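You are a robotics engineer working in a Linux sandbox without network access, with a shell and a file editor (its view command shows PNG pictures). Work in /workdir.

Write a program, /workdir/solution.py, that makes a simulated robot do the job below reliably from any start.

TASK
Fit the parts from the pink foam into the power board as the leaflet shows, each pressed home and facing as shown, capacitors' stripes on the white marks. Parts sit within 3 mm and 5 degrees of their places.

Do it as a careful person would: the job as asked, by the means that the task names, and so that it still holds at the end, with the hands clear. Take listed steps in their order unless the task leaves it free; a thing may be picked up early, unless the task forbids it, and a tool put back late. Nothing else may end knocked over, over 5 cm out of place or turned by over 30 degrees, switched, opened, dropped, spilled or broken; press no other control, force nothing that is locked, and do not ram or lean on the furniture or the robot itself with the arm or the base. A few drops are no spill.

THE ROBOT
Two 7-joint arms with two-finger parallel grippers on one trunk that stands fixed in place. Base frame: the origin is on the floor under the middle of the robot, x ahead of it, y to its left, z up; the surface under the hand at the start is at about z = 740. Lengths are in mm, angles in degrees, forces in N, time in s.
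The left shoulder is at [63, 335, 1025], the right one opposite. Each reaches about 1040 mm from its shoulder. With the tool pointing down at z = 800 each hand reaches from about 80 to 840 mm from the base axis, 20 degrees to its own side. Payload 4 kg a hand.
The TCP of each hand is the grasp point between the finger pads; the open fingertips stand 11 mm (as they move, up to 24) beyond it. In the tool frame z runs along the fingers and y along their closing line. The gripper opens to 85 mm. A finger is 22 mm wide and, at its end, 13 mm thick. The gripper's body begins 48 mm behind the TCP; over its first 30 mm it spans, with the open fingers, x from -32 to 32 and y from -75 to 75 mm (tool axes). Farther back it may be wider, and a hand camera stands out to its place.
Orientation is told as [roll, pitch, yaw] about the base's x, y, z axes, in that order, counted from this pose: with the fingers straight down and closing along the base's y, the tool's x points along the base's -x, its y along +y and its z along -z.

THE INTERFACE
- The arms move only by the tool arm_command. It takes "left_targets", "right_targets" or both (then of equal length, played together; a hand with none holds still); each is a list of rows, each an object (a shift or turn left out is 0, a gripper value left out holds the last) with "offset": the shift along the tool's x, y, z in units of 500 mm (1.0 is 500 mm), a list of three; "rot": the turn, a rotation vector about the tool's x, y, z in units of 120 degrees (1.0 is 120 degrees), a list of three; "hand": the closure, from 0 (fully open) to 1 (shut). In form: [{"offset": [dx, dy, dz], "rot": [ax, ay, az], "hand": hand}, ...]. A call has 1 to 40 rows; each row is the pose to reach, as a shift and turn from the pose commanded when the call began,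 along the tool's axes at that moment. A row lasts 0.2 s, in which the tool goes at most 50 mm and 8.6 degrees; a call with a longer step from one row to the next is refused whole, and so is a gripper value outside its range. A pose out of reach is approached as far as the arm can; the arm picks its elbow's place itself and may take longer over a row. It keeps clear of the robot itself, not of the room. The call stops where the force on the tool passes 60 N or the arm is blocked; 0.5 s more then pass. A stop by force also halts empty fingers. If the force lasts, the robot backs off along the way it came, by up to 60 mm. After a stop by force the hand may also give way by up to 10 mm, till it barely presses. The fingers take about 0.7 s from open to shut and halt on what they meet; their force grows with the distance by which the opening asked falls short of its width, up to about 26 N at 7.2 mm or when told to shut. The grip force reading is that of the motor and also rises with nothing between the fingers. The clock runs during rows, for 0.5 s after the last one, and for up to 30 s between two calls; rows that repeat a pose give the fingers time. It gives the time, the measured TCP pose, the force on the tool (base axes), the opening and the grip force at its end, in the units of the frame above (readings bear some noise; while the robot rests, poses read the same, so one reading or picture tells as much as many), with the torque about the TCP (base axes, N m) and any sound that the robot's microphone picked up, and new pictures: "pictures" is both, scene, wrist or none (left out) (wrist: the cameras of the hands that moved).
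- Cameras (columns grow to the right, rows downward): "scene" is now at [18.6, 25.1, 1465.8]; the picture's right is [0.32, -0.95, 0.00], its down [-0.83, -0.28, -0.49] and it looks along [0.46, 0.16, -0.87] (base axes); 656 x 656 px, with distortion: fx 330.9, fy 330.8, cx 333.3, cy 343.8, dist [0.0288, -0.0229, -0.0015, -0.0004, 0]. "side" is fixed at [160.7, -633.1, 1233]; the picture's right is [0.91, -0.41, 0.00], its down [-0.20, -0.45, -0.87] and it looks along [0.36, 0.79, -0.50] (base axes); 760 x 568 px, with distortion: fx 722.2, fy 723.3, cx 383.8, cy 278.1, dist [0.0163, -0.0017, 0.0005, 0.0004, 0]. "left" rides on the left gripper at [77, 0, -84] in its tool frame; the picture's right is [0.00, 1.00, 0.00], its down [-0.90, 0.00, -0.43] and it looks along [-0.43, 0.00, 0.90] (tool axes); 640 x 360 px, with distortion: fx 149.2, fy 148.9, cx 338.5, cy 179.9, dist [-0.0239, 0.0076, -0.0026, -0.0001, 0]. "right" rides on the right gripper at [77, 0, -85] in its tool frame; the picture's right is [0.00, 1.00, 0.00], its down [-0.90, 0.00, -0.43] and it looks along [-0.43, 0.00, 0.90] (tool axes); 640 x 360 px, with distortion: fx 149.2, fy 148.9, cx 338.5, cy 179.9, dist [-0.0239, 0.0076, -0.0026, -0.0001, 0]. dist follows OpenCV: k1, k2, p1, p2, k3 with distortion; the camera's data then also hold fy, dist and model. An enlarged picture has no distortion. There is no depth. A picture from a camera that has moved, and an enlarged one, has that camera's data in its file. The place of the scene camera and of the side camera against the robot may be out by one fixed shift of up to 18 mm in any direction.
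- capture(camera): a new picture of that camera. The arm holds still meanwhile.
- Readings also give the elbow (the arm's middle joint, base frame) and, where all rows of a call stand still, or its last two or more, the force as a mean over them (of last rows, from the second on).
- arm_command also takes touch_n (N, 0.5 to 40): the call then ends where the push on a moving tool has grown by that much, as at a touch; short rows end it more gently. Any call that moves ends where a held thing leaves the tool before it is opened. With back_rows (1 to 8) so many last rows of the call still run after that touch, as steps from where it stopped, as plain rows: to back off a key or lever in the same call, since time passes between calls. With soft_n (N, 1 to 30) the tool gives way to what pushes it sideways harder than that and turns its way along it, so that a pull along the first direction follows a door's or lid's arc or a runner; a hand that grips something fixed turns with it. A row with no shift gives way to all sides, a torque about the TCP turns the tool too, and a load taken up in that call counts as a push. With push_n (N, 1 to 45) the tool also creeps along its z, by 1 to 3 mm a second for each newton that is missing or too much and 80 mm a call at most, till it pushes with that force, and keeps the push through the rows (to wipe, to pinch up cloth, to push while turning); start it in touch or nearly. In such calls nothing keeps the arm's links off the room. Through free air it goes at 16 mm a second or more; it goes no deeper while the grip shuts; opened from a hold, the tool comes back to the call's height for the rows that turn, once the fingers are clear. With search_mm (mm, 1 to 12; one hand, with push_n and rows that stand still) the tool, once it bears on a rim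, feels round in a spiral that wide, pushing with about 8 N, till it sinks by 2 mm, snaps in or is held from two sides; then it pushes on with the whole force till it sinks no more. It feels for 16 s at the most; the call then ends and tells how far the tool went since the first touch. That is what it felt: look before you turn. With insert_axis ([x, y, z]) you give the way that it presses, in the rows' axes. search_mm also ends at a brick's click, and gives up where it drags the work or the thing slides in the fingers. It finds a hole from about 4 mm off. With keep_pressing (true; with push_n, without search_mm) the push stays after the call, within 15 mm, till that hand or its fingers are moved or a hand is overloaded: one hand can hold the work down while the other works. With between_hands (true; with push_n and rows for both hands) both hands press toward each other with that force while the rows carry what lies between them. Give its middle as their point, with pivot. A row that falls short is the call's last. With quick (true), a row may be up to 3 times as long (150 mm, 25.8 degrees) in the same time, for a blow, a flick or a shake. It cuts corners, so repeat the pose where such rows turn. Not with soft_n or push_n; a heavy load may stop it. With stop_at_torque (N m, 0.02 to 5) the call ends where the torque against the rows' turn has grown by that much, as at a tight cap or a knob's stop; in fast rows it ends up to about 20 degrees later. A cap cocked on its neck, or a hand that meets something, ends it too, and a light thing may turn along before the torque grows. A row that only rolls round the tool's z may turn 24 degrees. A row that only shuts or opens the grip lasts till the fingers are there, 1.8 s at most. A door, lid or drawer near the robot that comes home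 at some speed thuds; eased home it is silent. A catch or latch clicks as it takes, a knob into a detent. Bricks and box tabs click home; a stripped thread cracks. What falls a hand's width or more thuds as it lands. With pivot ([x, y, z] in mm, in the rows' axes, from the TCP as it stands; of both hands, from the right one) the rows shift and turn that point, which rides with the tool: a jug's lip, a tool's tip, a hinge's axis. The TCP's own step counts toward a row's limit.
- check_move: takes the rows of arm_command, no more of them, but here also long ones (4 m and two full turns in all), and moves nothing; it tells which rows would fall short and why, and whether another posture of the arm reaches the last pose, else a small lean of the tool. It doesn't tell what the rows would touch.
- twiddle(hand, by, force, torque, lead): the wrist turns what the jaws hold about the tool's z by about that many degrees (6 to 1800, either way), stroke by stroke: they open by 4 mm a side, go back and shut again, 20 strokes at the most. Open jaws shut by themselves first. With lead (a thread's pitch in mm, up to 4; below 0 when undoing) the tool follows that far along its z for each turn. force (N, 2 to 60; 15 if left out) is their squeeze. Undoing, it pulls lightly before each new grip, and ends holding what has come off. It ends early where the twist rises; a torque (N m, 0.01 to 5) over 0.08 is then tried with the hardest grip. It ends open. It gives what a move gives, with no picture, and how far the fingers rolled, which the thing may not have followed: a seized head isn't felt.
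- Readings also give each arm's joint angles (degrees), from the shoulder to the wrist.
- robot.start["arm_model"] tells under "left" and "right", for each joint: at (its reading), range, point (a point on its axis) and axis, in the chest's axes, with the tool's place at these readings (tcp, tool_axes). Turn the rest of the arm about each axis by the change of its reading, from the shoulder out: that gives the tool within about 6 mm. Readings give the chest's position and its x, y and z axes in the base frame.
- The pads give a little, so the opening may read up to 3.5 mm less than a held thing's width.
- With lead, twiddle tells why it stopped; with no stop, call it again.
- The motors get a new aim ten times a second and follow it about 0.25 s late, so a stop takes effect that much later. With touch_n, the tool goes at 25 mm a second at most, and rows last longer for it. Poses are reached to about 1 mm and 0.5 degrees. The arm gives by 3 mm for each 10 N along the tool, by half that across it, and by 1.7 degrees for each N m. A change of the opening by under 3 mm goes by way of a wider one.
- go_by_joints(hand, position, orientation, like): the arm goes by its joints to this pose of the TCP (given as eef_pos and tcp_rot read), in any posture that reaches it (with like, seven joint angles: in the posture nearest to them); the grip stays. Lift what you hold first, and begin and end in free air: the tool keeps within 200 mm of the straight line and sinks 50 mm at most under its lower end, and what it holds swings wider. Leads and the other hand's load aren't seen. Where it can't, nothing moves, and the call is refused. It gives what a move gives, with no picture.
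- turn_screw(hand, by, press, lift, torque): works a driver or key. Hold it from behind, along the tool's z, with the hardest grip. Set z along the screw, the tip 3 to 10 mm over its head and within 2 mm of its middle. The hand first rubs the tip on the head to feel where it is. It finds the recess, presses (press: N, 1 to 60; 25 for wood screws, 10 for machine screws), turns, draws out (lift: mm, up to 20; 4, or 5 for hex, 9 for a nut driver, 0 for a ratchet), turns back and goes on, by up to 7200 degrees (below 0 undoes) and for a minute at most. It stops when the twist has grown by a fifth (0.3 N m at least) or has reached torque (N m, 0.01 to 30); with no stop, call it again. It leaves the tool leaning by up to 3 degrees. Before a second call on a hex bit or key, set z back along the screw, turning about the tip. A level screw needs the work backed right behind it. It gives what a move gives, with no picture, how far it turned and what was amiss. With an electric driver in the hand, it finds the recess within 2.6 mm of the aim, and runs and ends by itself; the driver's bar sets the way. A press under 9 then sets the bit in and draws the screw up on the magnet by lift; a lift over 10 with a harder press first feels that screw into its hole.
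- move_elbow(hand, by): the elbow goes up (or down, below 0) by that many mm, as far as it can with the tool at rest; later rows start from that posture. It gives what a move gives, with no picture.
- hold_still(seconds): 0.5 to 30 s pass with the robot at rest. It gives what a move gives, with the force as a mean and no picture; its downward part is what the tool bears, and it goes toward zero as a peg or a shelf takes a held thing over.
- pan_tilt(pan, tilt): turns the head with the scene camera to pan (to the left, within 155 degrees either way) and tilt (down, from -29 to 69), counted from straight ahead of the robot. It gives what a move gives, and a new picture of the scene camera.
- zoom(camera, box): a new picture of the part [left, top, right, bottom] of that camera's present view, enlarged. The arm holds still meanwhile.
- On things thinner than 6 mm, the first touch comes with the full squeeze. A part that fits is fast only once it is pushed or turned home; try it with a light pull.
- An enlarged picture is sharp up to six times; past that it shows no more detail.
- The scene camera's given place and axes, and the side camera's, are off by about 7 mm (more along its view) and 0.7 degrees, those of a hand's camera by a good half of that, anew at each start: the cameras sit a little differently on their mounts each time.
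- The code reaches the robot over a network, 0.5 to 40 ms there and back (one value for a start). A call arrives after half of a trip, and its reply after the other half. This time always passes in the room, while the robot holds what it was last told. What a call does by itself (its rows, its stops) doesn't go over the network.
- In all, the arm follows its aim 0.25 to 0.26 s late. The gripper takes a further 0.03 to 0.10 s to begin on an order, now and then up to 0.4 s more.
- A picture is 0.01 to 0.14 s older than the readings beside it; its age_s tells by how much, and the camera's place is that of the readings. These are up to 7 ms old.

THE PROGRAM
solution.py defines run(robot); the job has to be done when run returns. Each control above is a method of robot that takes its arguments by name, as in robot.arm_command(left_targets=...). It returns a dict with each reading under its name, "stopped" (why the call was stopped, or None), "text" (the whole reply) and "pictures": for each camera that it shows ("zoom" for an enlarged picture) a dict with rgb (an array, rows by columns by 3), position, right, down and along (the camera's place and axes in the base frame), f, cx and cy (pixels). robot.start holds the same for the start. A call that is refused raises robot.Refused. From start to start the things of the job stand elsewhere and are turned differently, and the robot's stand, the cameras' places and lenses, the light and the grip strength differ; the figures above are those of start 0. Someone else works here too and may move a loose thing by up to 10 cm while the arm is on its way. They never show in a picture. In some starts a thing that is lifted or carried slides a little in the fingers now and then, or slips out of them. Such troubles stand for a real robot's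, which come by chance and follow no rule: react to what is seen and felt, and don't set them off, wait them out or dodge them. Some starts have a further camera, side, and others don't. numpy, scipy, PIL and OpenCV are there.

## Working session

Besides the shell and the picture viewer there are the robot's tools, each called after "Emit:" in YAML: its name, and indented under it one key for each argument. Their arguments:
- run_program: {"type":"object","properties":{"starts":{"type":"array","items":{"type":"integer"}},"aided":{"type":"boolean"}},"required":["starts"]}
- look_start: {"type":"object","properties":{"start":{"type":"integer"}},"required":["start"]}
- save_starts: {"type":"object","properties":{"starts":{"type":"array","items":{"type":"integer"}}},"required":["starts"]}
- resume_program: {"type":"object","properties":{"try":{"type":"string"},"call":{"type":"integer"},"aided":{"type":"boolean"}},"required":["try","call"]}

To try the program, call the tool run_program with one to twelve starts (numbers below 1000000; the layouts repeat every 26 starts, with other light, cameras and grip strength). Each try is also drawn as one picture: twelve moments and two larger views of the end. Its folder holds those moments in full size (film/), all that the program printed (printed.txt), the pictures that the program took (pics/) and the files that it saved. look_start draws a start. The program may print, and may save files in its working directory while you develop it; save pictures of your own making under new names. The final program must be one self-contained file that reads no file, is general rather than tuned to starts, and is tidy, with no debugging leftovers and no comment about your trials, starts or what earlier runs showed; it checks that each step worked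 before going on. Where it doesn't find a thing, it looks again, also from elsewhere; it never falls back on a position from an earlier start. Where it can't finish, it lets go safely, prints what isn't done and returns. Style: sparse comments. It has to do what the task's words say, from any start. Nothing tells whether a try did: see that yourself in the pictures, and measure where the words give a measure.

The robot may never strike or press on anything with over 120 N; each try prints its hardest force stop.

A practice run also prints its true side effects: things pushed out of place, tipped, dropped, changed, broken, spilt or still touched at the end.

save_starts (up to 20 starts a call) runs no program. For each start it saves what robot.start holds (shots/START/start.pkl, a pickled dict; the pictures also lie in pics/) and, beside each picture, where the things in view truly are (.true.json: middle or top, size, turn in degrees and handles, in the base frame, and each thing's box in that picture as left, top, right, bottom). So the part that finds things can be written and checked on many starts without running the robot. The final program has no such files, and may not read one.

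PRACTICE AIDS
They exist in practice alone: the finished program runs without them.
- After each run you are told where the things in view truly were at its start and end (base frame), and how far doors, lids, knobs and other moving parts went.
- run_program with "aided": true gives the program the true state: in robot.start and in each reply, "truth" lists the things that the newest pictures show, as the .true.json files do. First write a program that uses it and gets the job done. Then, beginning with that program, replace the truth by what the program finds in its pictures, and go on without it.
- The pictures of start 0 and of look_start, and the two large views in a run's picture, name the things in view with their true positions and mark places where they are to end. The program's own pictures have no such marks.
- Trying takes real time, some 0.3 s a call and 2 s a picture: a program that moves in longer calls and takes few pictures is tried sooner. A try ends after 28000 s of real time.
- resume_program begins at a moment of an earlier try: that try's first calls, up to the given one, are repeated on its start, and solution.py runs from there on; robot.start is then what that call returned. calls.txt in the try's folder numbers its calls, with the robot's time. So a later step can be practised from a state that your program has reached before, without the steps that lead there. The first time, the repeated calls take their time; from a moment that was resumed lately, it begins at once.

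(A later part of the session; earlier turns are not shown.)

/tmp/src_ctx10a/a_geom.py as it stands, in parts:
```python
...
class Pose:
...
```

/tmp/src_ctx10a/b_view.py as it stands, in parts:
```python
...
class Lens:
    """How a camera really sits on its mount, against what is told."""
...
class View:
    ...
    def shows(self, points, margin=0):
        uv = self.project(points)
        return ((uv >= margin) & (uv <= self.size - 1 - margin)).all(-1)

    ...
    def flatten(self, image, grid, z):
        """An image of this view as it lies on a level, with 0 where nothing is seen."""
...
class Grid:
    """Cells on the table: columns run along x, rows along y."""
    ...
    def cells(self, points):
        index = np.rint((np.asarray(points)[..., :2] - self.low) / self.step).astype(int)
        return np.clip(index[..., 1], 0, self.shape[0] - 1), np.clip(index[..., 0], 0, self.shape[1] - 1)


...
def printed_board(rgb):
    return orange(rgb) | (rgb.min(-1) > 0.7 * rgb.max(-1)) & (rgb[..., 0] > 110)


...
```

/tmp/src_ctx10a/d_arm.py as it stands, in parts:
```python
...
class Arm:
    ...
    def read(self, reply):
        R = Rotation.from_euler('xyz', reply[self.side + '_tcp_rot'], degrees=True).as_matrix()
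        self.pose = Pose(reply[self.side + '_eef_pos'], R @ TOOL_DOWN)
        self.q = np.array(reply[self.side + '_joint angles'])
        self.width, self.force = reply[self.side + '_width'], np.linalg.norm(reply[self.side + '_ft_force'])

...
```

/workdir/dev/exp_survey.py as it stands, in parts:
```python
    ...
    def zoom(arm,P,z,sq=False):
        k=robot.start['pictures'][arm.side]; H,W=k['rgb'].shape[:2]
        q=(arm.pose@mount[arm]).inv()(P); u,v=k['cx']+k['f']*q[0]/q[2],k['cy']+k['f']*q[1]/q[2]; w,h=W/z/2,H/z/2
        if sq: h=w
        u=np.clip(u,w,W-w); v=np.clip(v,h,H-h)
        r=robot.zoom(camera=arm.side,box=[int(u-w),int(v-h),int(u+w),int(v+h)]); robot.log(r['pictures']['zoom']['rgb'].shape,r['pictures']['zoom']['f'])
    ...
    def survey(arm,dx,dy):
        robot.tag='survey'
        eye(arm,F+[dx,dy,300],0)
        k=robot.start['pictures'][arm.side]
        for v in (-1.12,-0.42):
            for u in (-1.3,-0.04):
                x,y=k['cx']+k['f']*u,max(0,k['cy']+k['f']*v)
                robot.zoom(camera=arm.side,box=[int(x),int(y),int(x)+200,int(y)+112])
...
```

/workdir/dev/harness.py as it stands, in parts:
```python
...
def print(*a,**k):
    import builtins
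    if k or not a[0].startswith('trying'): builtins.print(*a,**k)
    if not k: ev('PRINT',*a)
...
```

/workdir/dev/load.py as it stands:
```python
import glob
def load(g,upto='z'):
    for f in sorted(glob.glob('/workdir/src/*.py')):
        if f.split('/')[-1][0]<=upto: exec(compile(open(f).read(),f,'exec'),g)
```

View /workdir/pics/sheet.png

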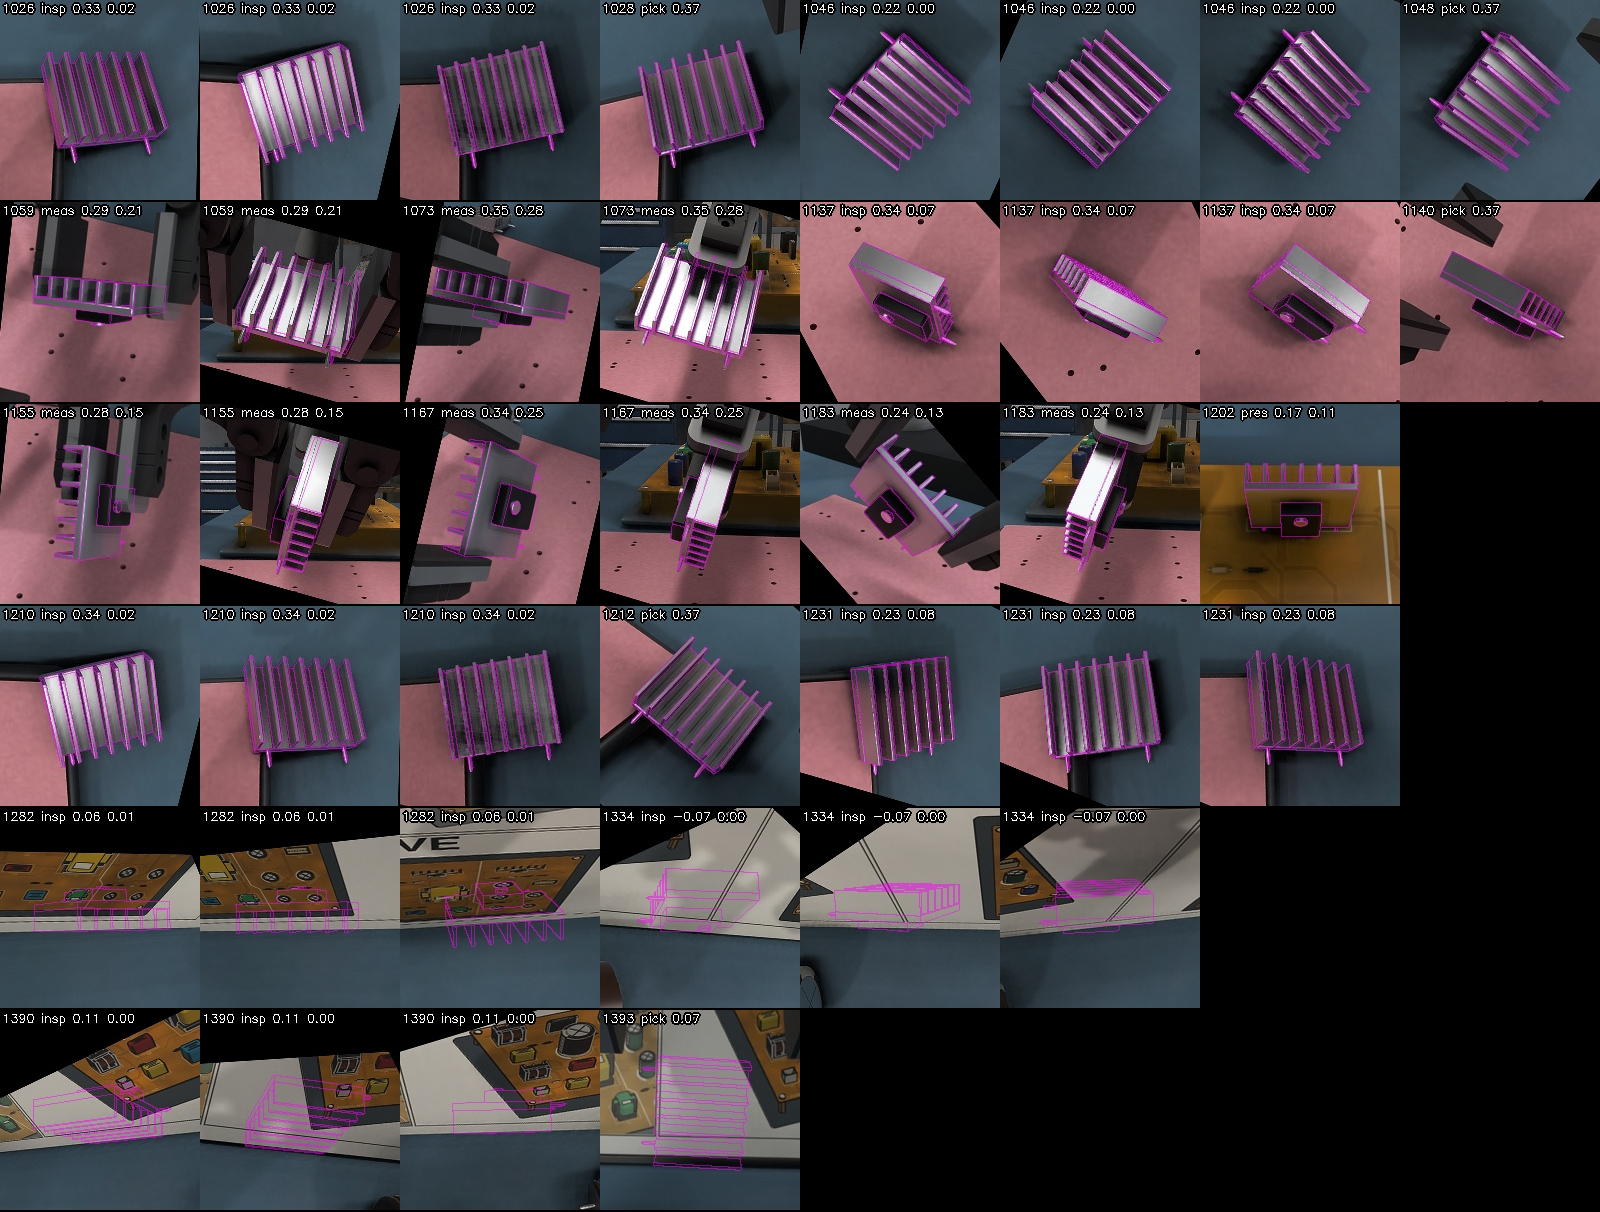

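```bash
cd /workdir; dev/lg 023_start18 1029 1035 | cut -c1-170; dev/lg 023_start18 1213 1219 | cut -c1-170; dev/lg 023_start18 1174 1177 | cut -c1-330; grep -a -h "did not close" -B3 runs/023_start{9,11,12,14,17,25}/events.txt | grep -a "plan\|TROUBLE" | cut -c1-120
```

```text
#1029 t=1350.7 R1 [510.8 -233.1 784.5] [23.7 -0.7 13.5] F[-0.7 0.6 -0.7] w49.7 q[0 45 5 100 -36 48 -135] 
#1030 t=1351.5 R1 [512.2 -232.7 784.0] [23.7 -0.7 13.5] F[-0.5 1.0 -0.8] w49.7 q[0 45 5 100 -36 48 -135] 
#1031 t=1352.2 R1 [512.3 -233.9 784.2] [23.7 -0.7 13.5] F[0.6 -0.7 0.5] w49.7 q[0 45 5 100 -36 48 -135] 
#1032 t=1353.3 R3 [511.0 -228.8 776.3] [23.7 -0.7 13.5] F[0.5 -0.8 0.3] w49.7 q[0 46 5 100 -37 47 -135] {'touch_n': 5}
>> creep pick short 0.0 err [-0.4 1.4 -0.1]
#1033 t=1354.1 R1 [511.0 -230.4 776.4] [23.7 -0.7 13.5] F[-0.1 0.3 0.0] w49.7 q[0 46 5 100 -37 47 -134] 
#1034 t=1355.2 R1 [510.9 -230.4 776.3] [23.7 -0.7 13.5] F[0.07 -0.19 0.35] w0.1 q[0 46 5 100 -37 47 -134] 
#1035 t=1356.3 R1 [510.9 -230.4 776.4] [23.7 -0.7 13.5] F[0.05 -0.03 -0.04] w50.1 q[0 46 5 100 -37 47 -134] 
>> TROUBLE in pick Trouble the fingers did not close on the heat sink as planned
>> PRINT trying again: the fingers did not close on the heat sink as planned
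#1213 t=1601.7 R1 [504.7 -216.4 783.1] [22.2 -2.3 8.9] F[-0.7 0.0 0.0] w50.4 q[14 44 22 106 -53 50 -126] 
#1214 t=1602.5 R1 [506.7 -216.3 784.5] [22.2 -2.4 8.9] F[0.8 -0.4 -0.4] w50.4 q[14 44 22 106 -53 50 -127] 
#1215 t=1603.2 R1 [505.6 -217.4 783.1] [22.2 -2.3 8.9] F[-0.1 -0.7 -0.4] w50.4 q[14 44 22 106 -53 50 -126] 
#1216 t=1604.0 R1 [506.7 -217.4 784.3] [22.2 -2.3 8.9] F[-1.3 -0.1 -0.4] w50.4 q[14 44 22 106 -53 50 -127] 
#1217 t=1605.1 R3 [505.8 -213.4 776.1] [22.2 -2.3 8.9] F[0.5 -0.3 -0.2] w50.4 q[14 45 22 106 -54 49 -126] {'touch_n': 5}
>> creep pick short 0.0 err [-0.1 0.3 0.2]
#1218 t=1606.4 R1 [505.1 -213.2 775.7] [22.2 -2.4 9.2] F[-0.16 -0.45 0.21] w0.0 q[14 45 22 106 -54 48 -126] 
#1219 t=1607.8 R1 [505.3 -213.3 776.0] [22.2 -2.5 9.2] F[0.06 -0.02 0.32] w50.0 q[14 45 22 106 -54 48 -126] 
>> TROUBLE in pick Trouble the fingers did not close on the heat sink as planned
>> PRINT trying again: the fingers did not close on the heat sink as planned
#1174 t=1546.4 L1 [487.1 244.7 834.8] [0.0 -1.0 0.4] F[-0.1 0.1 0.3] w40.1 q[-29 57 -72 105 61 67 115] 
#1175 t=1547.8 L4 [486.0 244.8 828.8] [0.0 -1.0 0.4] F[-0.2 -1.1 0.8] w40.1 q[-29 57 -72 106 61 66 114] {'touch_n': 5} stopped in row 4 (left hand): the force on the tool changed by as much as was asked; the commanded pose now li
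>> creep insert short 2.8 err [-0.2 -0.7 2.8]
#1176 t=1549.4 L5 [486.1 245.6 874.1] [0.0 -1.0 0.5] F[0.1 -0.5 0.0] w40.1 q[-31 53 -76 103 56 70 118] 
>> insert False left part at [-0.2 -0.1 56.6] the left tool went since the first touch: [-0.3 -0.8 -6.0] heard: snap stopped in row 3 (left hand): it sank and bears again or is held from two sides; the commanded p
#1177 t=1552.3 R12 [478.2 -558.6 970.9] [-0.2 -0.2 54.7] F[-0.5 0.6 0.7] w60.4 q[-7 28 34 88 -17 69 -82] 
#1401 TROUBLE in hand_over Trouble the taking hand did not close on the heat sink as planned
#1401 PRINT trying again: the taking hand did not close on the heat sink as planned
#1008 plan LF give right cost 2.4 tilt 1 w 26.0/32 at [346.7  29.5 779.6]
#1018 TROUBLE in pick Trouble the fingers did not close on the line choke as planned
#1018 PRINT trying again: the fingers did not close on the line choke as planned
#839 plan T2 give right cost 1.3 tilt 0 w 23.0/33 at [584.9 -22.5 778.7]
#849 TROUBLE in pick Trouble the fingers did not close on the standby transformer as planned
#849 PRINT trying again: the fingers did not close on the standby transformer as planned
#1173 plan T2 give right cost 1.6 tilt 2 w 23.0/33 at [585.7  -3.  779.8]
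#1185 TROUBLE in pick Trouble the fingers did not close on the standby transformer as planned
#1185 PRINT trying again: the fingers did not close on the standby transformer as planned
#68 plan AC give right cost 1.5 tilt 0 w 14.0/24 at [ 270.9 -132.3  766.1]
#78 TROUBLE in pick Trouble the fingers did not close on the mains connector as planned
#78 PRINT trying again: the fingers did not close on the mains connector as planned
#119 TROUBLE in hand_over Trouble the taking hand did not close on the mains connector as planned
#119 PRINT trying again: the taking hand did not close on the mains connector as planned
```

```bash
cd /workdir; for x in "9 1401" "11 1018" "12 849" "14 1185" "17 78" "25 119"; do set -- $x; echo "== $x"; dev/lg 023_start$1 $(($2-3)) $(($2-1)) | sed 's/ q\[.*\]//' | cut -c1-150; done; cat > dev/t73.py <<'E'
import cv2,glob,numpy as np
rows=[]
for s,n,k in ((9,1401,'HS'),(11,1018,'LF'),(12,849,'T2'),(14,1185,'T2'),(17,78,'AC'),(25,119,'AC')):
    fs=sorted(glob.glob(f'/workdir/runs/023_start{s}/fit/*_{k}.jpg')); i=max(j for j,f in enumerate(fs) if int(f.split('/')[-1][:4])<n)
    im=np.hstack([cv2.imread(f) for f in fs[max(i-1,0):i+2]])[:,:1600]; rows.append(np.pad(im,((0,2),(0,1600-im.shape[1]),(0,0))))
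cv2.imwrite('/workdir/pics/t.png',np.vstack(rows))
E
dev/py t73.py
```

```text
== 9 1401
#1398 t=1996.1 L1 [616.4 -139.9 849.8] [-43.4 14.7 -0.1] F[-0.4 0.1 -0.8] w20.9 
#1399 t=1997.7 L5 [613.6 -148.9 840.0] [-43.4 14.7 -0.1] F[0.4 -0.9 -0.2] w20.9 {'touch_n': 5}
>> creep hand_over short 0.0 err [-0.2 0.3 -0.3]
#1400 t=1998.6 L1 [614.1 -148.5 839.5] [-43.3 14.4 -0.5] F[-1.04 1.42 0.11] w16.1 
== 11 1018
#1015 t=1452.5 R1 [346.8 29.2 780.7] [1.0 -0.5 41.8] F[0.3 -0.2 -0.1] w32.2 
#1016 t=1453.3 R1 [346.6 29.6 779.6] [1.0 -0.5 41.8] F[0.3 0.0 0.2] w32.2 
#1017 t=1454.4 R1 [347.2 29.7 781.7] [1.0 -0.6 41.8] F[0.09 0.04 3.59] w0.0 
== 12 849
#846 t=1105.2 R1 [585.4 -22.8 791.2] [-0.3 0.2 -24.7] F[-0.3 0.3 0.3] w32.9 
#847 t=1106.8 R5 [585.3 -22.5 778.5] [-0.3 0.2 -24.7] F[0.5 0.5 0.3] w32.9 {'touch_n': 5}
>> creep pick short 0.0 err [0.4 0. -0.2]
#848 t=1107.9 R1 [585.7 -22.3 780.7] [-0.2 0.1 -24.7] F[-0.33 -0.24 2.44] w16.6 
== 14 1185
#1182 t=1692.1 R1 [585.1 -2.6 779.9] [1.3 -1.3 -22.7] F[0.2 -0.4 0.3] w33.3 
#1183 t=1692.8 R1 [586.1 -2.8 779.7] [1.3 -1.3 -22.7] F[0.6 0.4 0.8] w33.3 
#1184 t=1694.0 R1 [586.4 -2.5 781.0] [1.4 -1.3 -22.7] F[-0.29 0.02 1.71] w16.6 
== 17 78
#75 t=84.5 R1 [271.1 -132.0 779.7] [0.4 0.3 46.3] F[0.8 -0.1 0.5] w23.9 
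#76 t=86.0 R5 [270.9 -132.1 765.6] [0.4 0.3 46.3] F[0.3 0.0 -0.2] w23.9 {'touch_n': 5}
>> creep pick short 0.0 err [-0. 0.2 -0.5]
#77 t=87.2 R1 [270.9 -132.1 765.7] [0.4 0.3 46.3] F[-0.24 -0.03 -0.12] w0.2 
== 25 119
#116 t=148.7 L1 [412.8 -48.7 833.8] [-47.5 14.8 -0.1] F[0.3 0.1 0.3] w19.9 
#117 t=149.5 L1 [412.9 -48.6 833.9] [-47.5 14.8 -0.1] F[-0.2 -0.5 -1.0] w19.9 
#118 t=150.4 L1 [413.6 -47.7 834.2] [-47.5 14.8 -0.1] F[-0.15 0.67 0.43] w0.0 
```

View /workdir/pics/t.png

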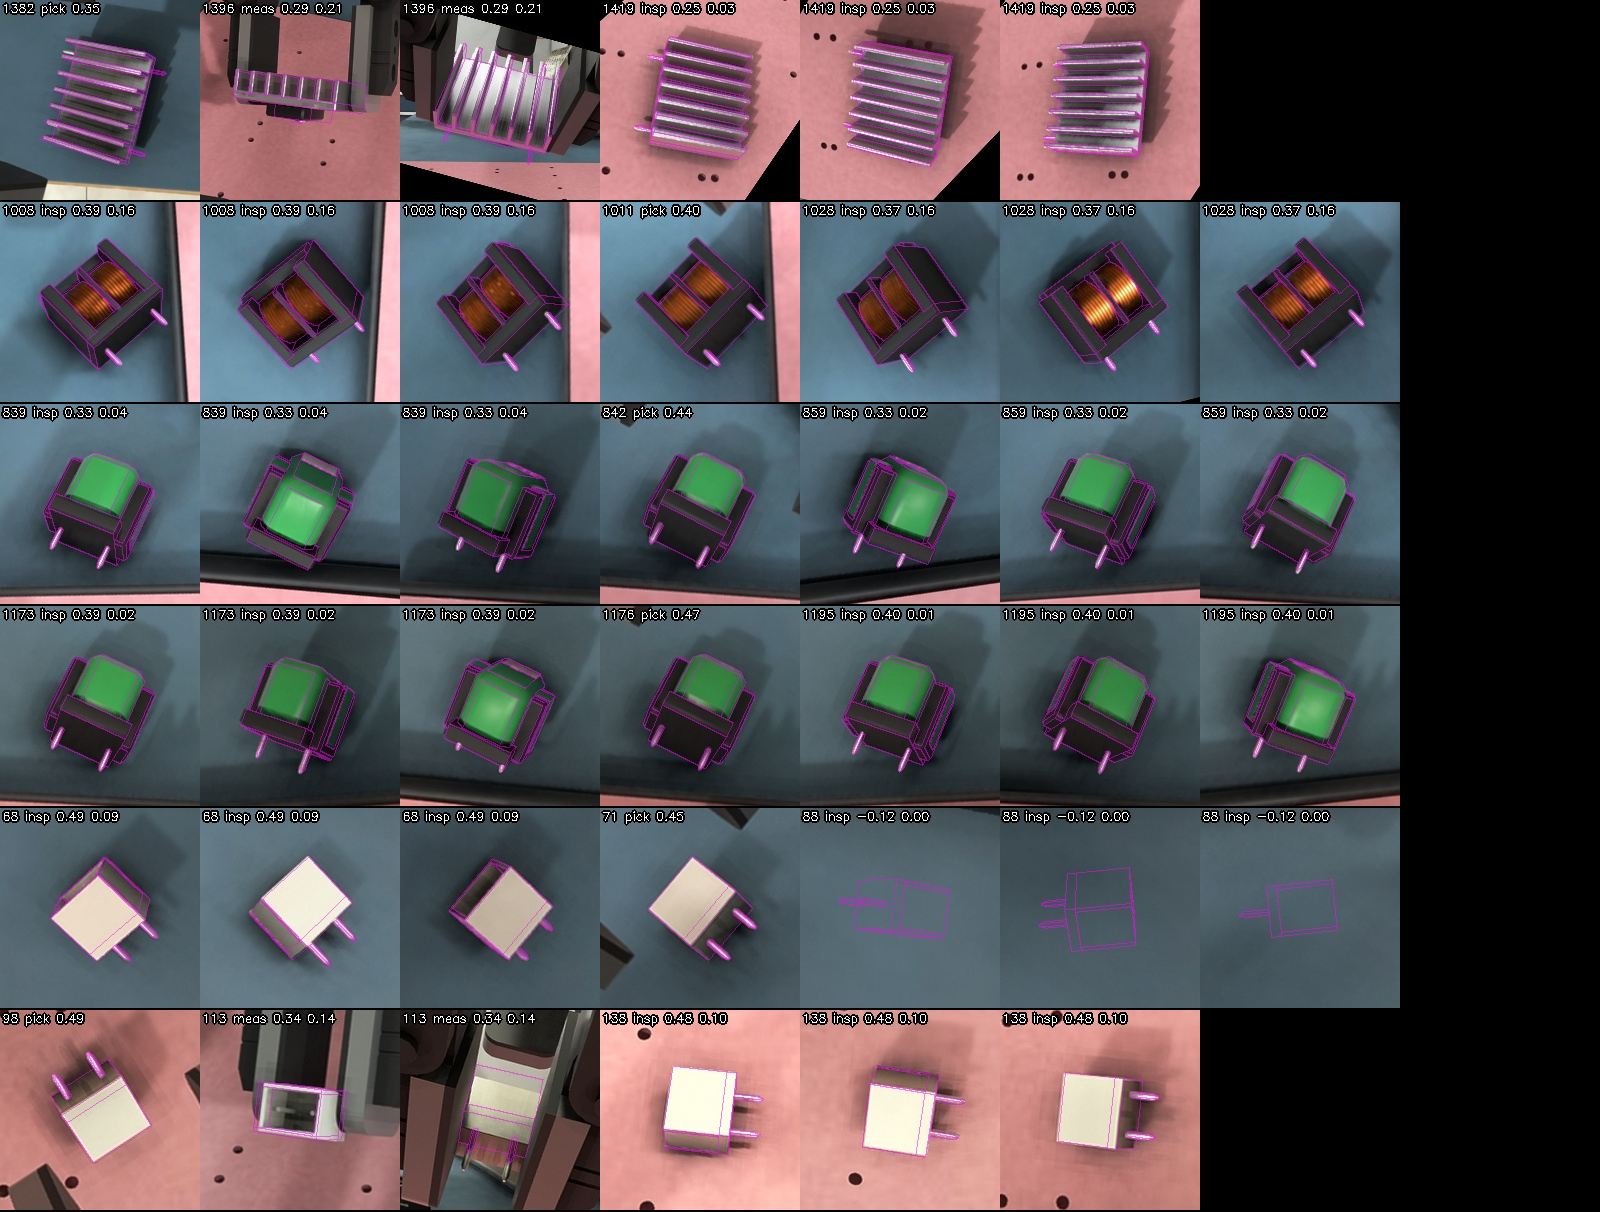

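```bash
cd /workdir; cat > dev/t74.py <<'E'
import glob,re
out={}
for f in sorted(glob.glob('/workdir/runs/02[0-3]_start*/events.txt')):
    k=None
    for l in open(f):
        w=l.split()
        if len(w)>3 and w[1]=='plan': k=w[2]; plan=f'{w[3][0]} c{w[6]} t{w[8]} {w[10].split("/")[0]}'
        elif k in('T2','LF','T1') and len(w)>3 and w[1]=='held':
            v=[round(float(x)) for x in re.findall(r'-?\d+\.?\d*',l.split(' at ')[1])]
            out.setdefault(k,[]).append(f'{plan}>{w[4]} {v[0]},{v[2]}' if plan else f'take>{w[4]}'); plan=''
        elif k in('T2','LF','T1') and 'TROUBLE' in l and 'close' in l: out[k].append(plan+'>FAIL')
for k,v in out.items(): print(k,' | '.join(x for x in v if x[:4]!='take'),'\n takes',sorted(float(x[5:]) for x in v if x[:4]=='take'))
E
dev/py t74.py
```

```text
LF g c0.5 t1 26.0>26.1 4,24 | g c0.4 t0 26.0>26.0 4,24 | g c2.4 t0 26.0>26.0 3,24 | g c2.4 t1 26.0>FAIL | g c1.3 t1 26.0>26.0 3,24 | g c1.3 t16 26.0>26.0 2,22 | g c0.5 t2 26.0>26.1 4,24 | g c0.5 t1 26.0>25.9 4,24 | g c0.5 t1 26.0>26.4 4,24 | g c0.5 t1 26.0>25.9 4,24 | g c0.5 t1 26.0>26.1 4,24 | g c0.4 t0 18.0>18.3 4,24 | g c0.5 t1 18.0>17.8 3,24 | g c1.5 t0 26.0>26.0 3,30 | f c4.1 t3 26.0>26.0 0,35 | g c1.7 t2 26.0>26.2 3,30 | m c3.1 t1 26.0>25.9 10,17 | g c0.5 t1 26.0>25.9 4,24 | g c0.4 t0 26.0>26.1 2,23 | g c0.5 t0 26.0>26.3 3,24 | g c0.7 t1 26.0>26.1 3,24 | g c1.2 t15 26.0>26.0 3,20 | m c4.8 t45 18.0>18.2 9,31 | g c0.4 t0 18.0>17.8 3,24 
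 takes [17.8, 17.8, 17.8, 17.8, 17.9, 17.9, 17.9, 17.9, 18.0, 18.0, 18.0, 18.0, 18.1, 18.1, 18.1, 18.2, 26.0, 26.0, 26.3]
T2 g c1.1 t1 22.0>21.9 -1,14 | g c1.6 t1 23.0>22.6 -1,15 | g c1.3 t0 23.0>FAIL | m c3.1 t1 23.0>22.6 -13,14 | g c1.2 t1 23.0>23.3 -1,15 | g c1.1 t2 23.0>23.2 0,15 | g c1.6 t2 23.0>FAIL | m c3.1 t2 23.0>23.2 12,15 | g c1.1 t0 23.0>22.7 -1,14 | g c1.1 t0 23.0>22.6 -1,14 | g c1.1 t1 23.0>23.4 -1,15 | g c1.1 t1 23.0>23.0 -1,15 | g c1.1 t0 23.0>22.6 0,22 | f c1.1 t15 23.0>22.7 -3,33 
 takes [21.7, 21.8, 21.9, 22.0, 22.0, 22.1, 22.3, 22.4, 23.0]
T1 f c1.1 t16 48.0>41.8 4,44 | f c0.8 t18 48.0>48.4 0,40 | f c0.6 t2 44.0>44.0 0,41 | f c0.0 t1 44.0>43.9 0,40 | m c3.0 t1 44.0>44.2 0,32 | f c0.0 t1 48.0>48.1 0,39 | f c0.8 t1 44.0>43.8 0,40 | f c0.0 t0 48.0>48.0 0,40 | m c3.1 t2 44.0>44.0 1,32 | f c0.0 t1 44.0>44.2 0,41 | m c3.1 t2 44.0>43.9 0,32 | f c0.0 t1 44.0>44.1 0,40 | f c0.0 t1 44.0>43.9 0,40 | m c3.9 t16 44.0>44.0 4,37 | f c0.0 t1 48.0>48.1 0,39 
 takes []
```

```bash
cd /workdir; grep -a -H "holes False" runs/023_start*/events.txt | sed 's/runs.023_start//;s/.events.txt//' | cut -c1-30 | tr '\n' ';'; echo; grep -a -h " dots" runs/023_start*/events.txt | awk '{print $5}' | sort -n | uniq -c | tr '\n' ';'; ls runs/023_start18/pics | sed -n '1,6p;200,203p'; cat > dev/t75.py <<'E'
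import cv2,glob,re,sys,numpy as np
ims=[]
for d in sorted(glob.glob('/workdir/runs/023_start*')):
    L=open(d+'/log.txt',errors='ignore').read().split('\n')
    for i,l in enumerate(L):
        if 'holes False' in l:
            z=[x for x in L[i-3:i] if ' zoom ' in x][-1]; k=int(z.split()[-1]); fs=sorted(glob.glob(d+'/pics/*zoom*.png')+glob.glob(d+'/pics/*zoom*.jpg'))
            im=cv2.resize(cv2.imread(fs[k-1]),(533,300)); cv2.putText(im,d[-7:]+z.split()[0],(5,20),0,.6,(255,255,255),2); ims.append(im)
ims+= [ims[0]*0]*(-len(ims)%3)
cv2.imwrite('/workdir/pics/t.png',np.vstack([np.hstack(ims[i:i+3]) for i in range(0,min(len(ims),12),3)]))
E
dev/py t75.py
```

```text
11:#1268  holes False [0. 0. 0;18:#1077  holes False [0. 0. 0;18:#1187  holes False [0. 0. 0;21:#1158  holes False [0. 0. 0;21:#1257  holes False [0. 0. 0;21:#1313  holes False [0. 0. 0;21:#1404  holes False [0. 0. 0;9:#1319  holes False [0. 0. 0.;9:#1449  holes False [0. 0. 0.;
      4 0;      5 1;     43 2;      8 3;     33 4;     20 5;     37 6;      5 7;     17 8;     11 9;     11 10;      5 11;      4 12;000_left.json
000_left.png
000_right.json
000_right.png
000_scene.json
000_scene.png
1180_zoom.png
1181_zoom.json
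1181_zoom.png
1183_zoom.json
```

View /workdir/pics/t.png

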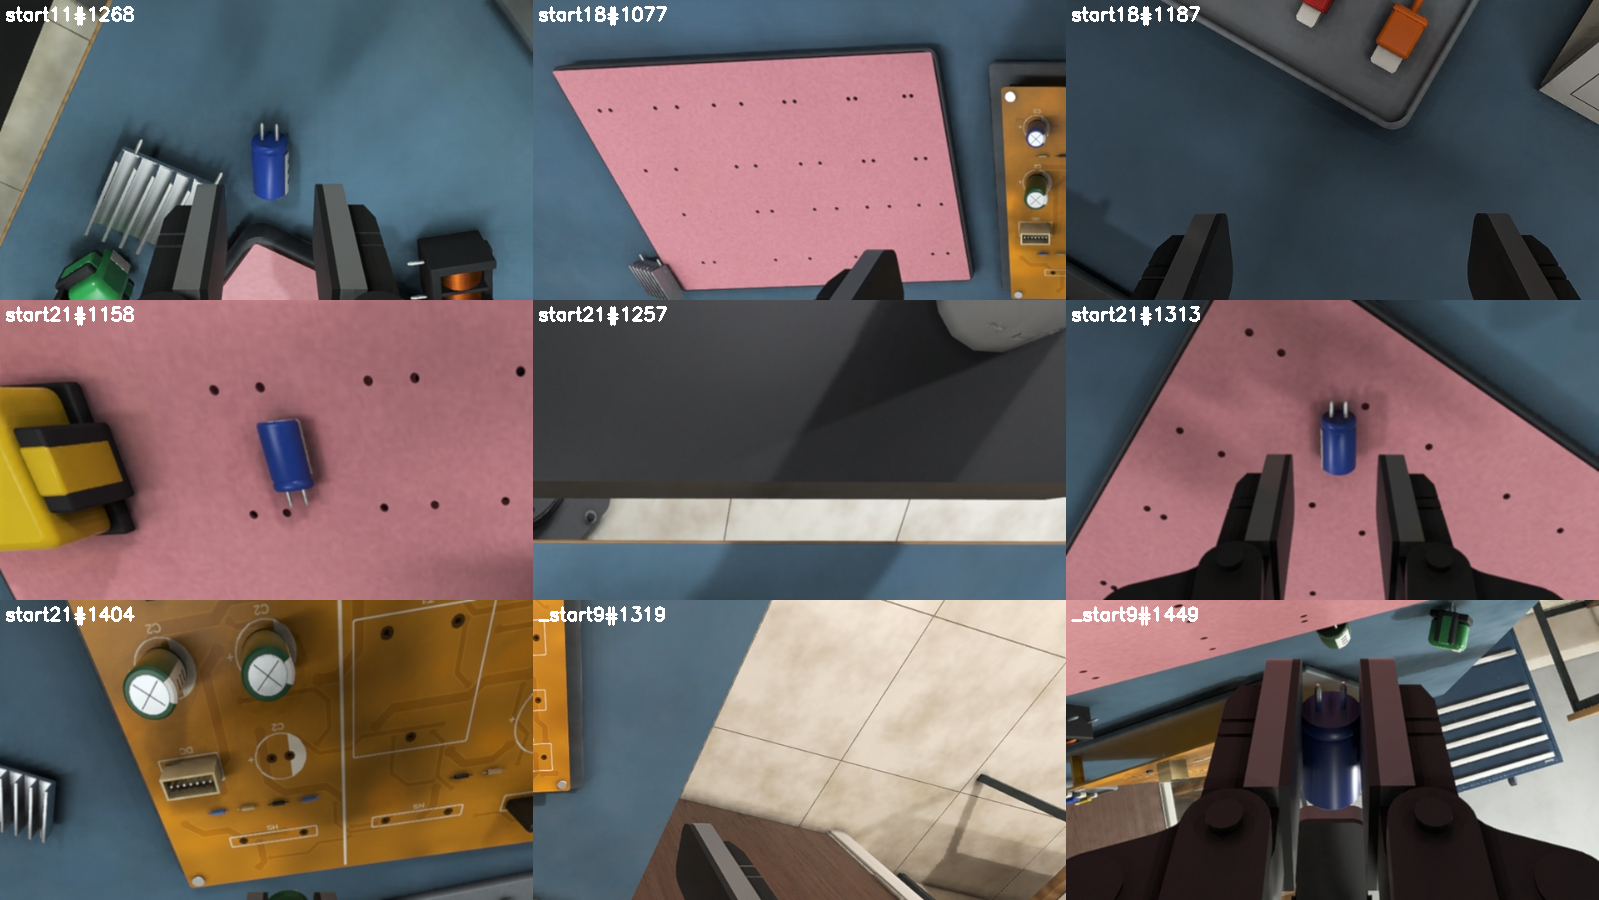

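```bash
cd /workdir; sed -i "s|im=cv2.resize(cv2.imread(fs\[k-1\]),(533,300))|fs.sort(key=lambda f:int(f.split('/')[-1].split('_')[0])); im=cv2.resize(cv2.imread(fs[k-1]),(533,300))|" dev/t75.py; dev/py t75.py
```

```text
(no output)
```

View /workdir/pics/t.png

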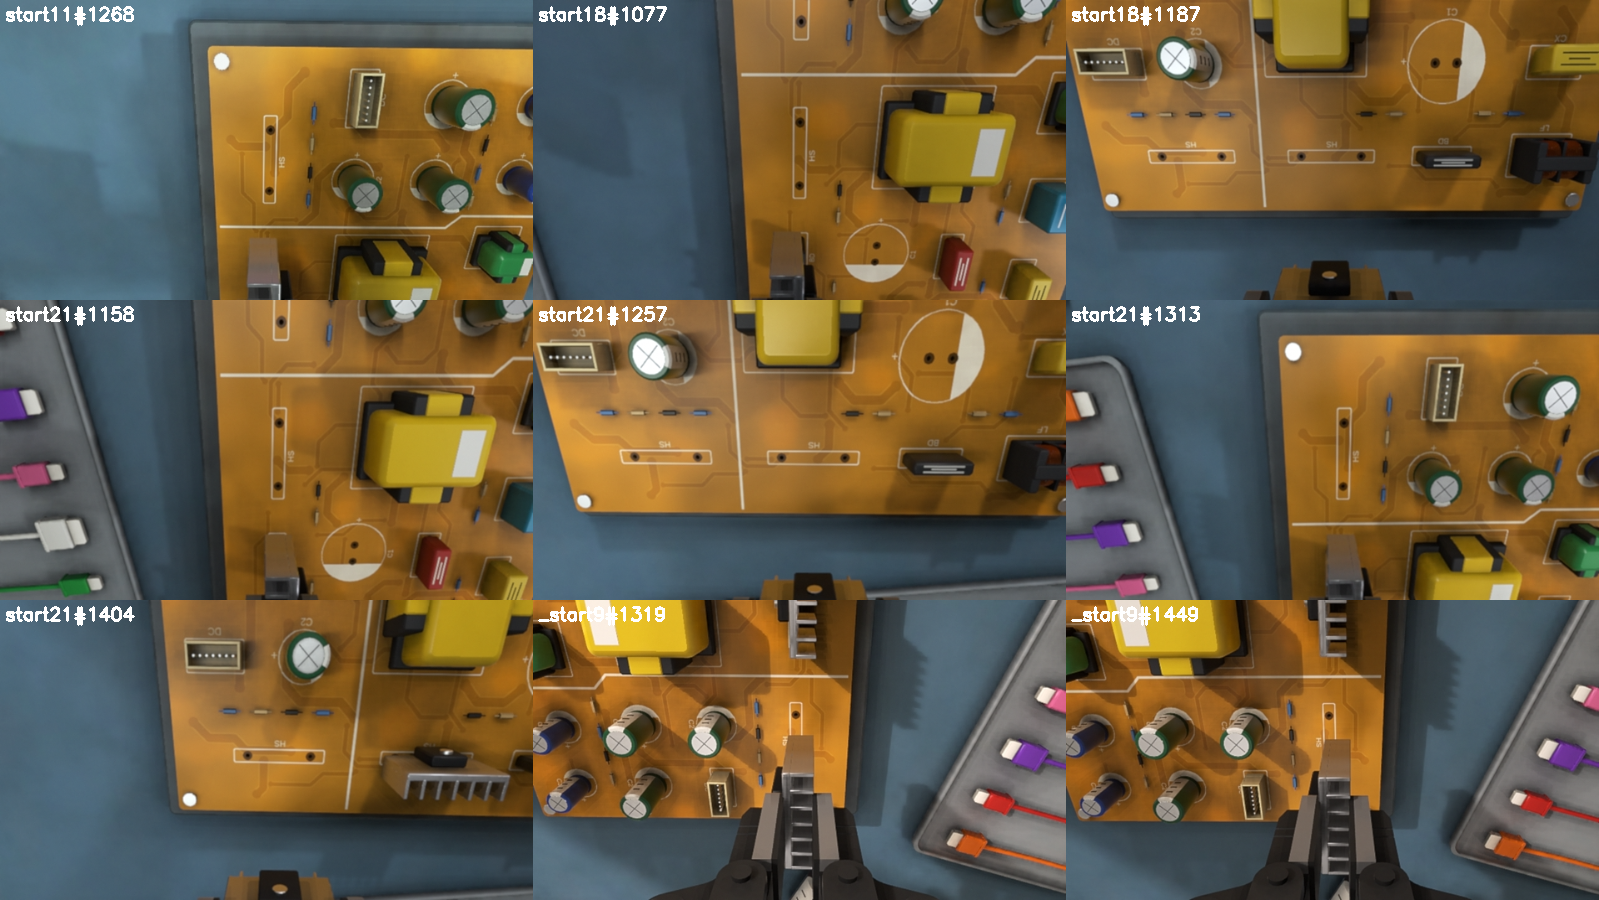

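```bash
cd /workdir; cat > dev/t76.py <<'E'
from osv import *
import glob,json
def recs(d):
    with open(d+'/recs.pkl','rb') as f:
        while True:
            try: yield pickle.load(f)
            except EOFError: return
def cases(pattern,word):
  for d in sorted(glob.glob(pattern)):
    L=open(d+'/log.txt',errors='ignore').read().split('\n'); R={r['n']:r for r in recs(d)}; LE=pickle.load(open(d+'/lens.pkl','rb')); D=pickle.load(open(d+'/survey.pkl','rb'))
    fs=sorted(glob.glob(d+'/pics/*zoom.png'),key=lambda f:int(f.split('/')[-1].split('_')[0]))
    for i,l in enumerate(L):
        if word in l:
            z=[x for x in L[i-3:i] if ' zoom ' in x][-1].split(); r=R[int(z[0][1:])]; lens=Lens(); p,Q,lens.gain=LE[r['kw']['camera']]; lens.fix=Pose(p,Q)
            yield d[-7:]+z[0],View(dict(r['pics']['zoom'],rgb=cv2.imread(fs[int(z[-1])-1])[...,::-1].copy()),lens),Pose(*D['board'])
if __name__=='__main__':
  for name,view,board in cases('/workdir/runs/023_start*','holes False'):
    grid=Grid(board.p,160,0.4); red=view.flatten(view.rgb[...,0].astype(np.float32),grid,board.p[2]); plain=view.flatten(printed_board(view.rgb).astype(np.float32),grid,board.p[2])
    bl=lambda im,mm: cv2.GaussianBlur(im,(0,0),mm/grid.step); dark=1-bl(red,.8)/(bl(red,2.5)+1)
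    ring=np.hypot(*np.mgrid[-10:11,-10:11])*.4; ring=((ring>2.8)&(ring<4)).astype(np.float32); rg=cv2.filter2D(plain,-1,ring/ring.sum()); o=[]
    for x in(-10,20,60,90):
        P=board((x,62,0))
        if view.shows(P,8):
            r,c=grid.cells(P); k=np.unravel_index(dark[r-6:r+7,c-6:c+7].argmax(),(13,13)); r+=k[0]-6; c+=k[1]-6; patch=dark[r-1:r+2,c-1:c+2]
            cross=(patch[2,2]+patch[0,0]-patch[0,2]-patch[2,0])/4; bend=np.array([[patch[1]@[1,-2,1],cross],[cross,patch[:,1]@[1,-2,1]]])
            o.append('d%.2f r%.2f e%.2f o%.1f'%(dark[r,c],rg[r,c],np.linalg.det(bend)/np.trace(bend)**2,.4*np.hypot(k[0]-6,k[1]-6)))
    print(name,' | '.join(o))
E
dev/py t76.py
```

```text
start11#1268 d0.02 r0.05 e-1.22 o3.4 | d0.60 r0.57 e0.25 o0.6 | d0.63 r0.66 e0.25 o0.4
start18#1077 d0.62 r0.58 e0.25 o0.4 | d0.63 r0.58 e0.25 o0.4 | d0.61 r0.57 e0.25 o0.4
start18#1187 d0.62 r0.52 e0.25 o0.0 | d0.59 r0.50 e0.25 o0.0 | d0.56 r0.54 e0.25 o0.0 | d0.57 r0.64 e0.25 o0.0
start21#1158 d0.61 r0.57 e0.25 o0.4 | d0.62 r0.60 e0.25 o0.0 | d0.60 r0.62 e0.25 o0.4
start21#1257 d0.60 r0.58 e0.25 o0.0 | d0.58 r0.52 e0.25 o0.6 | d0.56 r0.53 e0.25 o0.0 | d0.56 r0.60 e0.25 o0.4
start21#1313 d0.01 r0.00 e0.19 o2.6 | d0.59 r0.59 e0.25 o0.4 | d0.62 r0.65 e0.25 o0.4
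start21#1404 d0.54 r0.23 e0.21 o3.4 | d0.19 r0.74 e0.13 o1.2 | d0.58 r0.57 e0.25 o0.6 | d0.58 r0.55 e0.25 o0.4
_start9#1319 d0.16 r0.86 e-18.12 o2.7 | d0.58 r0.68 e0.25 o0.0 | d0.03 r0.00 e-2.95 o2.9
_start9#1449 d0.20 r0.66 e-2.13 o2.5 | d0.58 r0.67 e0.25 o0.0 | d0.05 r0.20 e0.14 o2.7
```

```bash
cd /workdir; grep -a -v "creep\|dots\|PRINT" runs/023_start17/events.txt | awk -F'[# ]' '$2>=300' | python3 -c "
import sys,re
cur=''
for l in sys.stdin:
    w=l.split()
    if w[1]=='pull': cur+=' %s@%s/%s'%(w[3],w[5][1:],w[7]); continue
    if cur: print('   ',cur[:420]); cur=''
    print(l.rstrip()[:140])
" | head -60; cat solution.py | head -60
```

```text
#304  fit inspect CX score 0.38 margin 0.04 mid [403.1  37.1 762.1] z [ 0.1  0.  10. ] d [ 0.   0.1 -0. ] [ -1.   -1.3 179.3] cpu 0.6
#304 plan CX fit left cost 0.0 tilt 0 w 22.0/32 at [403.2  37.1 783.4]
#307  fit pick CX score 0.40 d [ 0.6 -0.4 -0.5] [-1.2 -0.5 -0.5]
#318  hold True strength 8.0 force 16 gap 79
     -0.15@83.7/22.1 1.77@86.6/22.0 0.94@89.7/22.0 1.52@92.3/22.0 -3.36@95.3/0.2
#328 TROUBLE in loosen Trouble the right arm was held up: stopped in row 2 (left hand): the held thing left the tool; the commanded pose is 
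#340  fit inspect CX score 0.47 margin 0.05 mid [ 585.6 -214.3  745.9] z [-9.9  1.3 -0.2] d [-0.  -0.2 -0. ] [ 0.9 -0.1  0.5] cpu 0.5
#340 plan CX give right cost 1.2 tilt 1 w 22.0/32 at [ 596.2 -215.3  766.4]
#342  fit pick CX score 0.42 d [ 0.3  0.4 -0.2] [-0.9  0.3 -1. ]
     -0.09@72.4/21.9
#354  held right w 21.9 at [-2.1 -0.  20.3] z [-10.   0.   0.]
#358  fit measure CX score 0.37 margin 0.19 mid [406.1 -68.8 818.3] z [1.8 7.  6.9] d [ 0.4 -0.5  0.6] [-0.3  0.2 -1.1] cpu 0.3
#368  held left w 11.1 at [-0. -0. 36.] z [  0.1   0.  -10. ]
#370  fit measure CX score 0.30 margin 0.17 mid [406.3 -69.2 818.5] z [1.9 7.1 6.8] d [ 0.1  0.4 -0. ] [ 0.1 -0.4 -0.1] cpu 0.4
#373  holes True [-0.2  0.2  0. ]
#380  insert True left part at [0.1 0.5 0.9] the left tool went since the first touch: [1.5, -0.4, -5.5] heard: snap stopped in row 3 (left 
#386 == fit 3 CX DONE clock 481.1 cpu 48 q3 -3.7 -36.1
#393  fit inspect CX score 0.35 margin 0.03 mid [421.2  37.1 762. ] z [-0.3  0.1 10. ] d [-0.3 -0.6  0.1] [  3.4   7.  178.7] cpu 0.6
#393 plan CX fit left cost 0.1 tilt 2 w 22.0/32 at [420.5  37.2 783.3]
#395  fit pick CX score 0.36 d [ 0.1 -0.2 -0.2] [-1.6  0.3  0.6]
#407  hold True strength 8.0 force 18 gap 79
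     -0.31@83.7/22.1 2.07@86.7/22.1 0.70@89.1/22.1 0.80@91.6/22.1 -2.02@94.9/0.1
#417 TROUBLE in loosen Trouble the right arm was held up: stopped in row 1 (left hand): the held thing left the tool; the commanded pose is 
#431  fit inspect CX score 0.32 margin 0.06 mid [437.5  36.1 762.2] z [-0.1 -0.  10. ] d [0.  2.2 0.3] [16.9 -0.3 -1.8] cpu 0.6
#431 plan CX fit left cost 0.0 tilt 1 w 22.0/32 at [437.3  36.  783.5]
#433  fit pick CX score 0.37 d [-0.1 -0.3 -0.2] [-1.3 -0.6  0.7]
#446  hold True strength 7.8 force 12 gap 82
     -0.06@83.4/21.8 2.80@86.5/21.8 1.38@88.8/21.8 0.82@91.0/21.8 -1.86@94.9/0.1
#456 TROUBLE in loosen Trouble the right arm was held up: stopped in row 1 (left hand): the held thing left the tool; the commanded pose is 
#469  fit inspect CX score 0.28 margin 0.04 mid [456.1  33.  762.4] z [-0.1 -0.1 10. ] d [ 0.1 -0.  -0. ] [-0.3 -1.2 -0.2] cpu 0.6
#469 plan CX fit left cost 0.1 tilt 1 w 11.0/21 at [455.9  32.8 783.9]
#471  fit pick CX score 0.38 d [-0.3 -0.3 -0.6] [-0.3 -0.1  0.1]
#485  hold True strength 8.0 force 18 gap 122
     -3.57@86.1/10.9 -0.46@88.5/11.3 1.20@90.9/11.3 -2.56@94.8/0.4
#493 TROUBLE in loosen Trouble the right arm was held up: stopped in row 2 (left hand): the held thing left the tool; the commanded pose is 
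#537 stock 15 foam [447.9 -72.5 753.2] [263.9 194.1] board [416.9 297.8 769.8] -90.2 table 740.0 T10.37[ 423 -162  767] C10.40[ 391 -288  75
#544  fit inspect CX score 0.36 margin 0.05 mid [454.2  35.  762.1] z [-0.2  0.  10. ] d [-0.1 -0.   0.1] [  -1.3   -0.4 -179.8] cpu 0.6
#544 plan CX fit left cost 0.3 tilt 1 w 11.0/21 at [453.8  35.  783.6]
#547  fit pick CX score 0.42 d [-0.3 -0.2 -0.4] [ 0.6 -0.2  0.1]
#558  hold True strength 8.0 force 19 gap 107
     -3.57@85.5/10.8 -0.15@88.2/11.0 0.54@89.4/11.0 2.41@91.8/11.0
#566 TROUBLE in loosen Trouble the left arm was held up: stopped in row 1 (left hand): the held thing left the tool; the commanded pose is n
#570 TROUBLE in fetch Lost the mains capacitor could not be taken
#613 stock 15 foam [449.2 -70.8 753.2] [264.2 194.2] board [416.9 297.8 769.8] -90.2 table 740.0 T10.35[ 423 -162  767] C10.39[ 391 -288  75
#613 TROUBLE in inspect Lost the mains capacitor is out of reach
#656 stock 14 foam [449.2 -70.8 753.2] [264.3 194.2] board [416.9 297.8 769.8] -90.2 table 740.0 LF0.46[306 -13 749] T10.35[ 423 -162  767] 
#656 TROUBLE in fetch Lost no mains capacitor was found
#702 stock 14 foam [449.2 -70.9 753.2] [264.  194.2] board [416.9 297.8 769.8] -90.2 table 740.0 LF0.47[306 -13 749] T10.35[ 423 -162  767] 
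#702 TROUBLE in fetch Lost no mains capacitor was found
#744 stock 15 foam [449.2 -71.  753.2] [264.2 194.2] board [416.9 297.8 769.8] -90.2 table 740.0 T10.37[ 423 -162  767] LF0.44[306 -13 749] 
#750  fit inspect CX score 0.38 margin 0.05 mid [453.9  37.  762.1] z [-0.2  0.  10. ] d [-0.   0.  -0.1] [-0.1  0.1 -0.2] cpu 0.6
#750 plan CX fit left cost 0.3 tilt 1 w 22.0/32 at [453.4  37.  783.3]
#752  fit pick CX score 0.44 d [-0.  -0.3 -0.3] [ 0.  -0.9  0.3]
#764  hold True strength 8.0 force 17 gap 107
     -0.21@83.9/22.0 1.28@86.3/22.0 0.95@88.5/22.2 0.62@91.9/22.2 -2.23@94.9/0.1
#774 TROUBLE in loosen Trouble the right arm was held up: stopped in row 2 (left hand): the held thing left the tool; the commanded pose is 
#821 stock 15 foam [458.2 -74.2 753.2] [263.9 194.3] board [416.9 297.8 769.8] -90.2 table 740.0 C10.39[ 391 -288  755] LF0.41[306 -13 749] 
#828  fit inspect CX score 0.38 margin 0.04 mid [472.   33.5 761.9] z [-0.1 -0.  10. ] d [-0.  0. -0.] [ 0.3 -0.3 -0.3] cpu 0.5
#828 plan CX fit left cost 0.8 tilt 1 w 22.0/32 at [471.8  33.5 783.2]
#830  fit pick CX score 0.40 d [-0.4  0.5 -0.4] [1.1 0.2 0.3]
import sys; sys.path.insert(0,'/workdir/dev')
from harness import *
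import harness
def run(robot):
    job,part=harness.resumed(robot,'023_start17',318); L,R=job.arms
    def probe(tag):
        r=job.note(job.robot.hold_still(seconds=1)); job.robot.capture(camera='scene'); T=list(job.robot.truth); job.look(L,part.middle,3); T+=job.robot.truth
        T={t['name'][:7]:np.r_[t['centre'],t['yaw'],t.get('tilt',0)] for t in T if t['name'][:4]=='rect' or np.linalg.norm((np.array(t['centre'])-part.middle)[:2])<30}
        print(tag,L.pose.p,'w',L.width,'F',np.array(r['left_mean force']),'R',np.array(r['right_mean force']),T,flush=True)
    probe('0')
    for k in range(3):
        job.play(L,[L.aim.moved(3*Z)]); probe('up')
    job.grip(L,32); probe('open')
    job.line(L,L.aim.moved(-9*Z)); probe('down'); job.grip(L,0); probe('shut')
    for k in range(3):
        job.play(L,[L.aim.moved(3*Z)]); probe('up')
    job.grip(L,32); probe('open')
    job.line(R,R.aim.moved(20*Z)); probe('helper up'); probe('')
```

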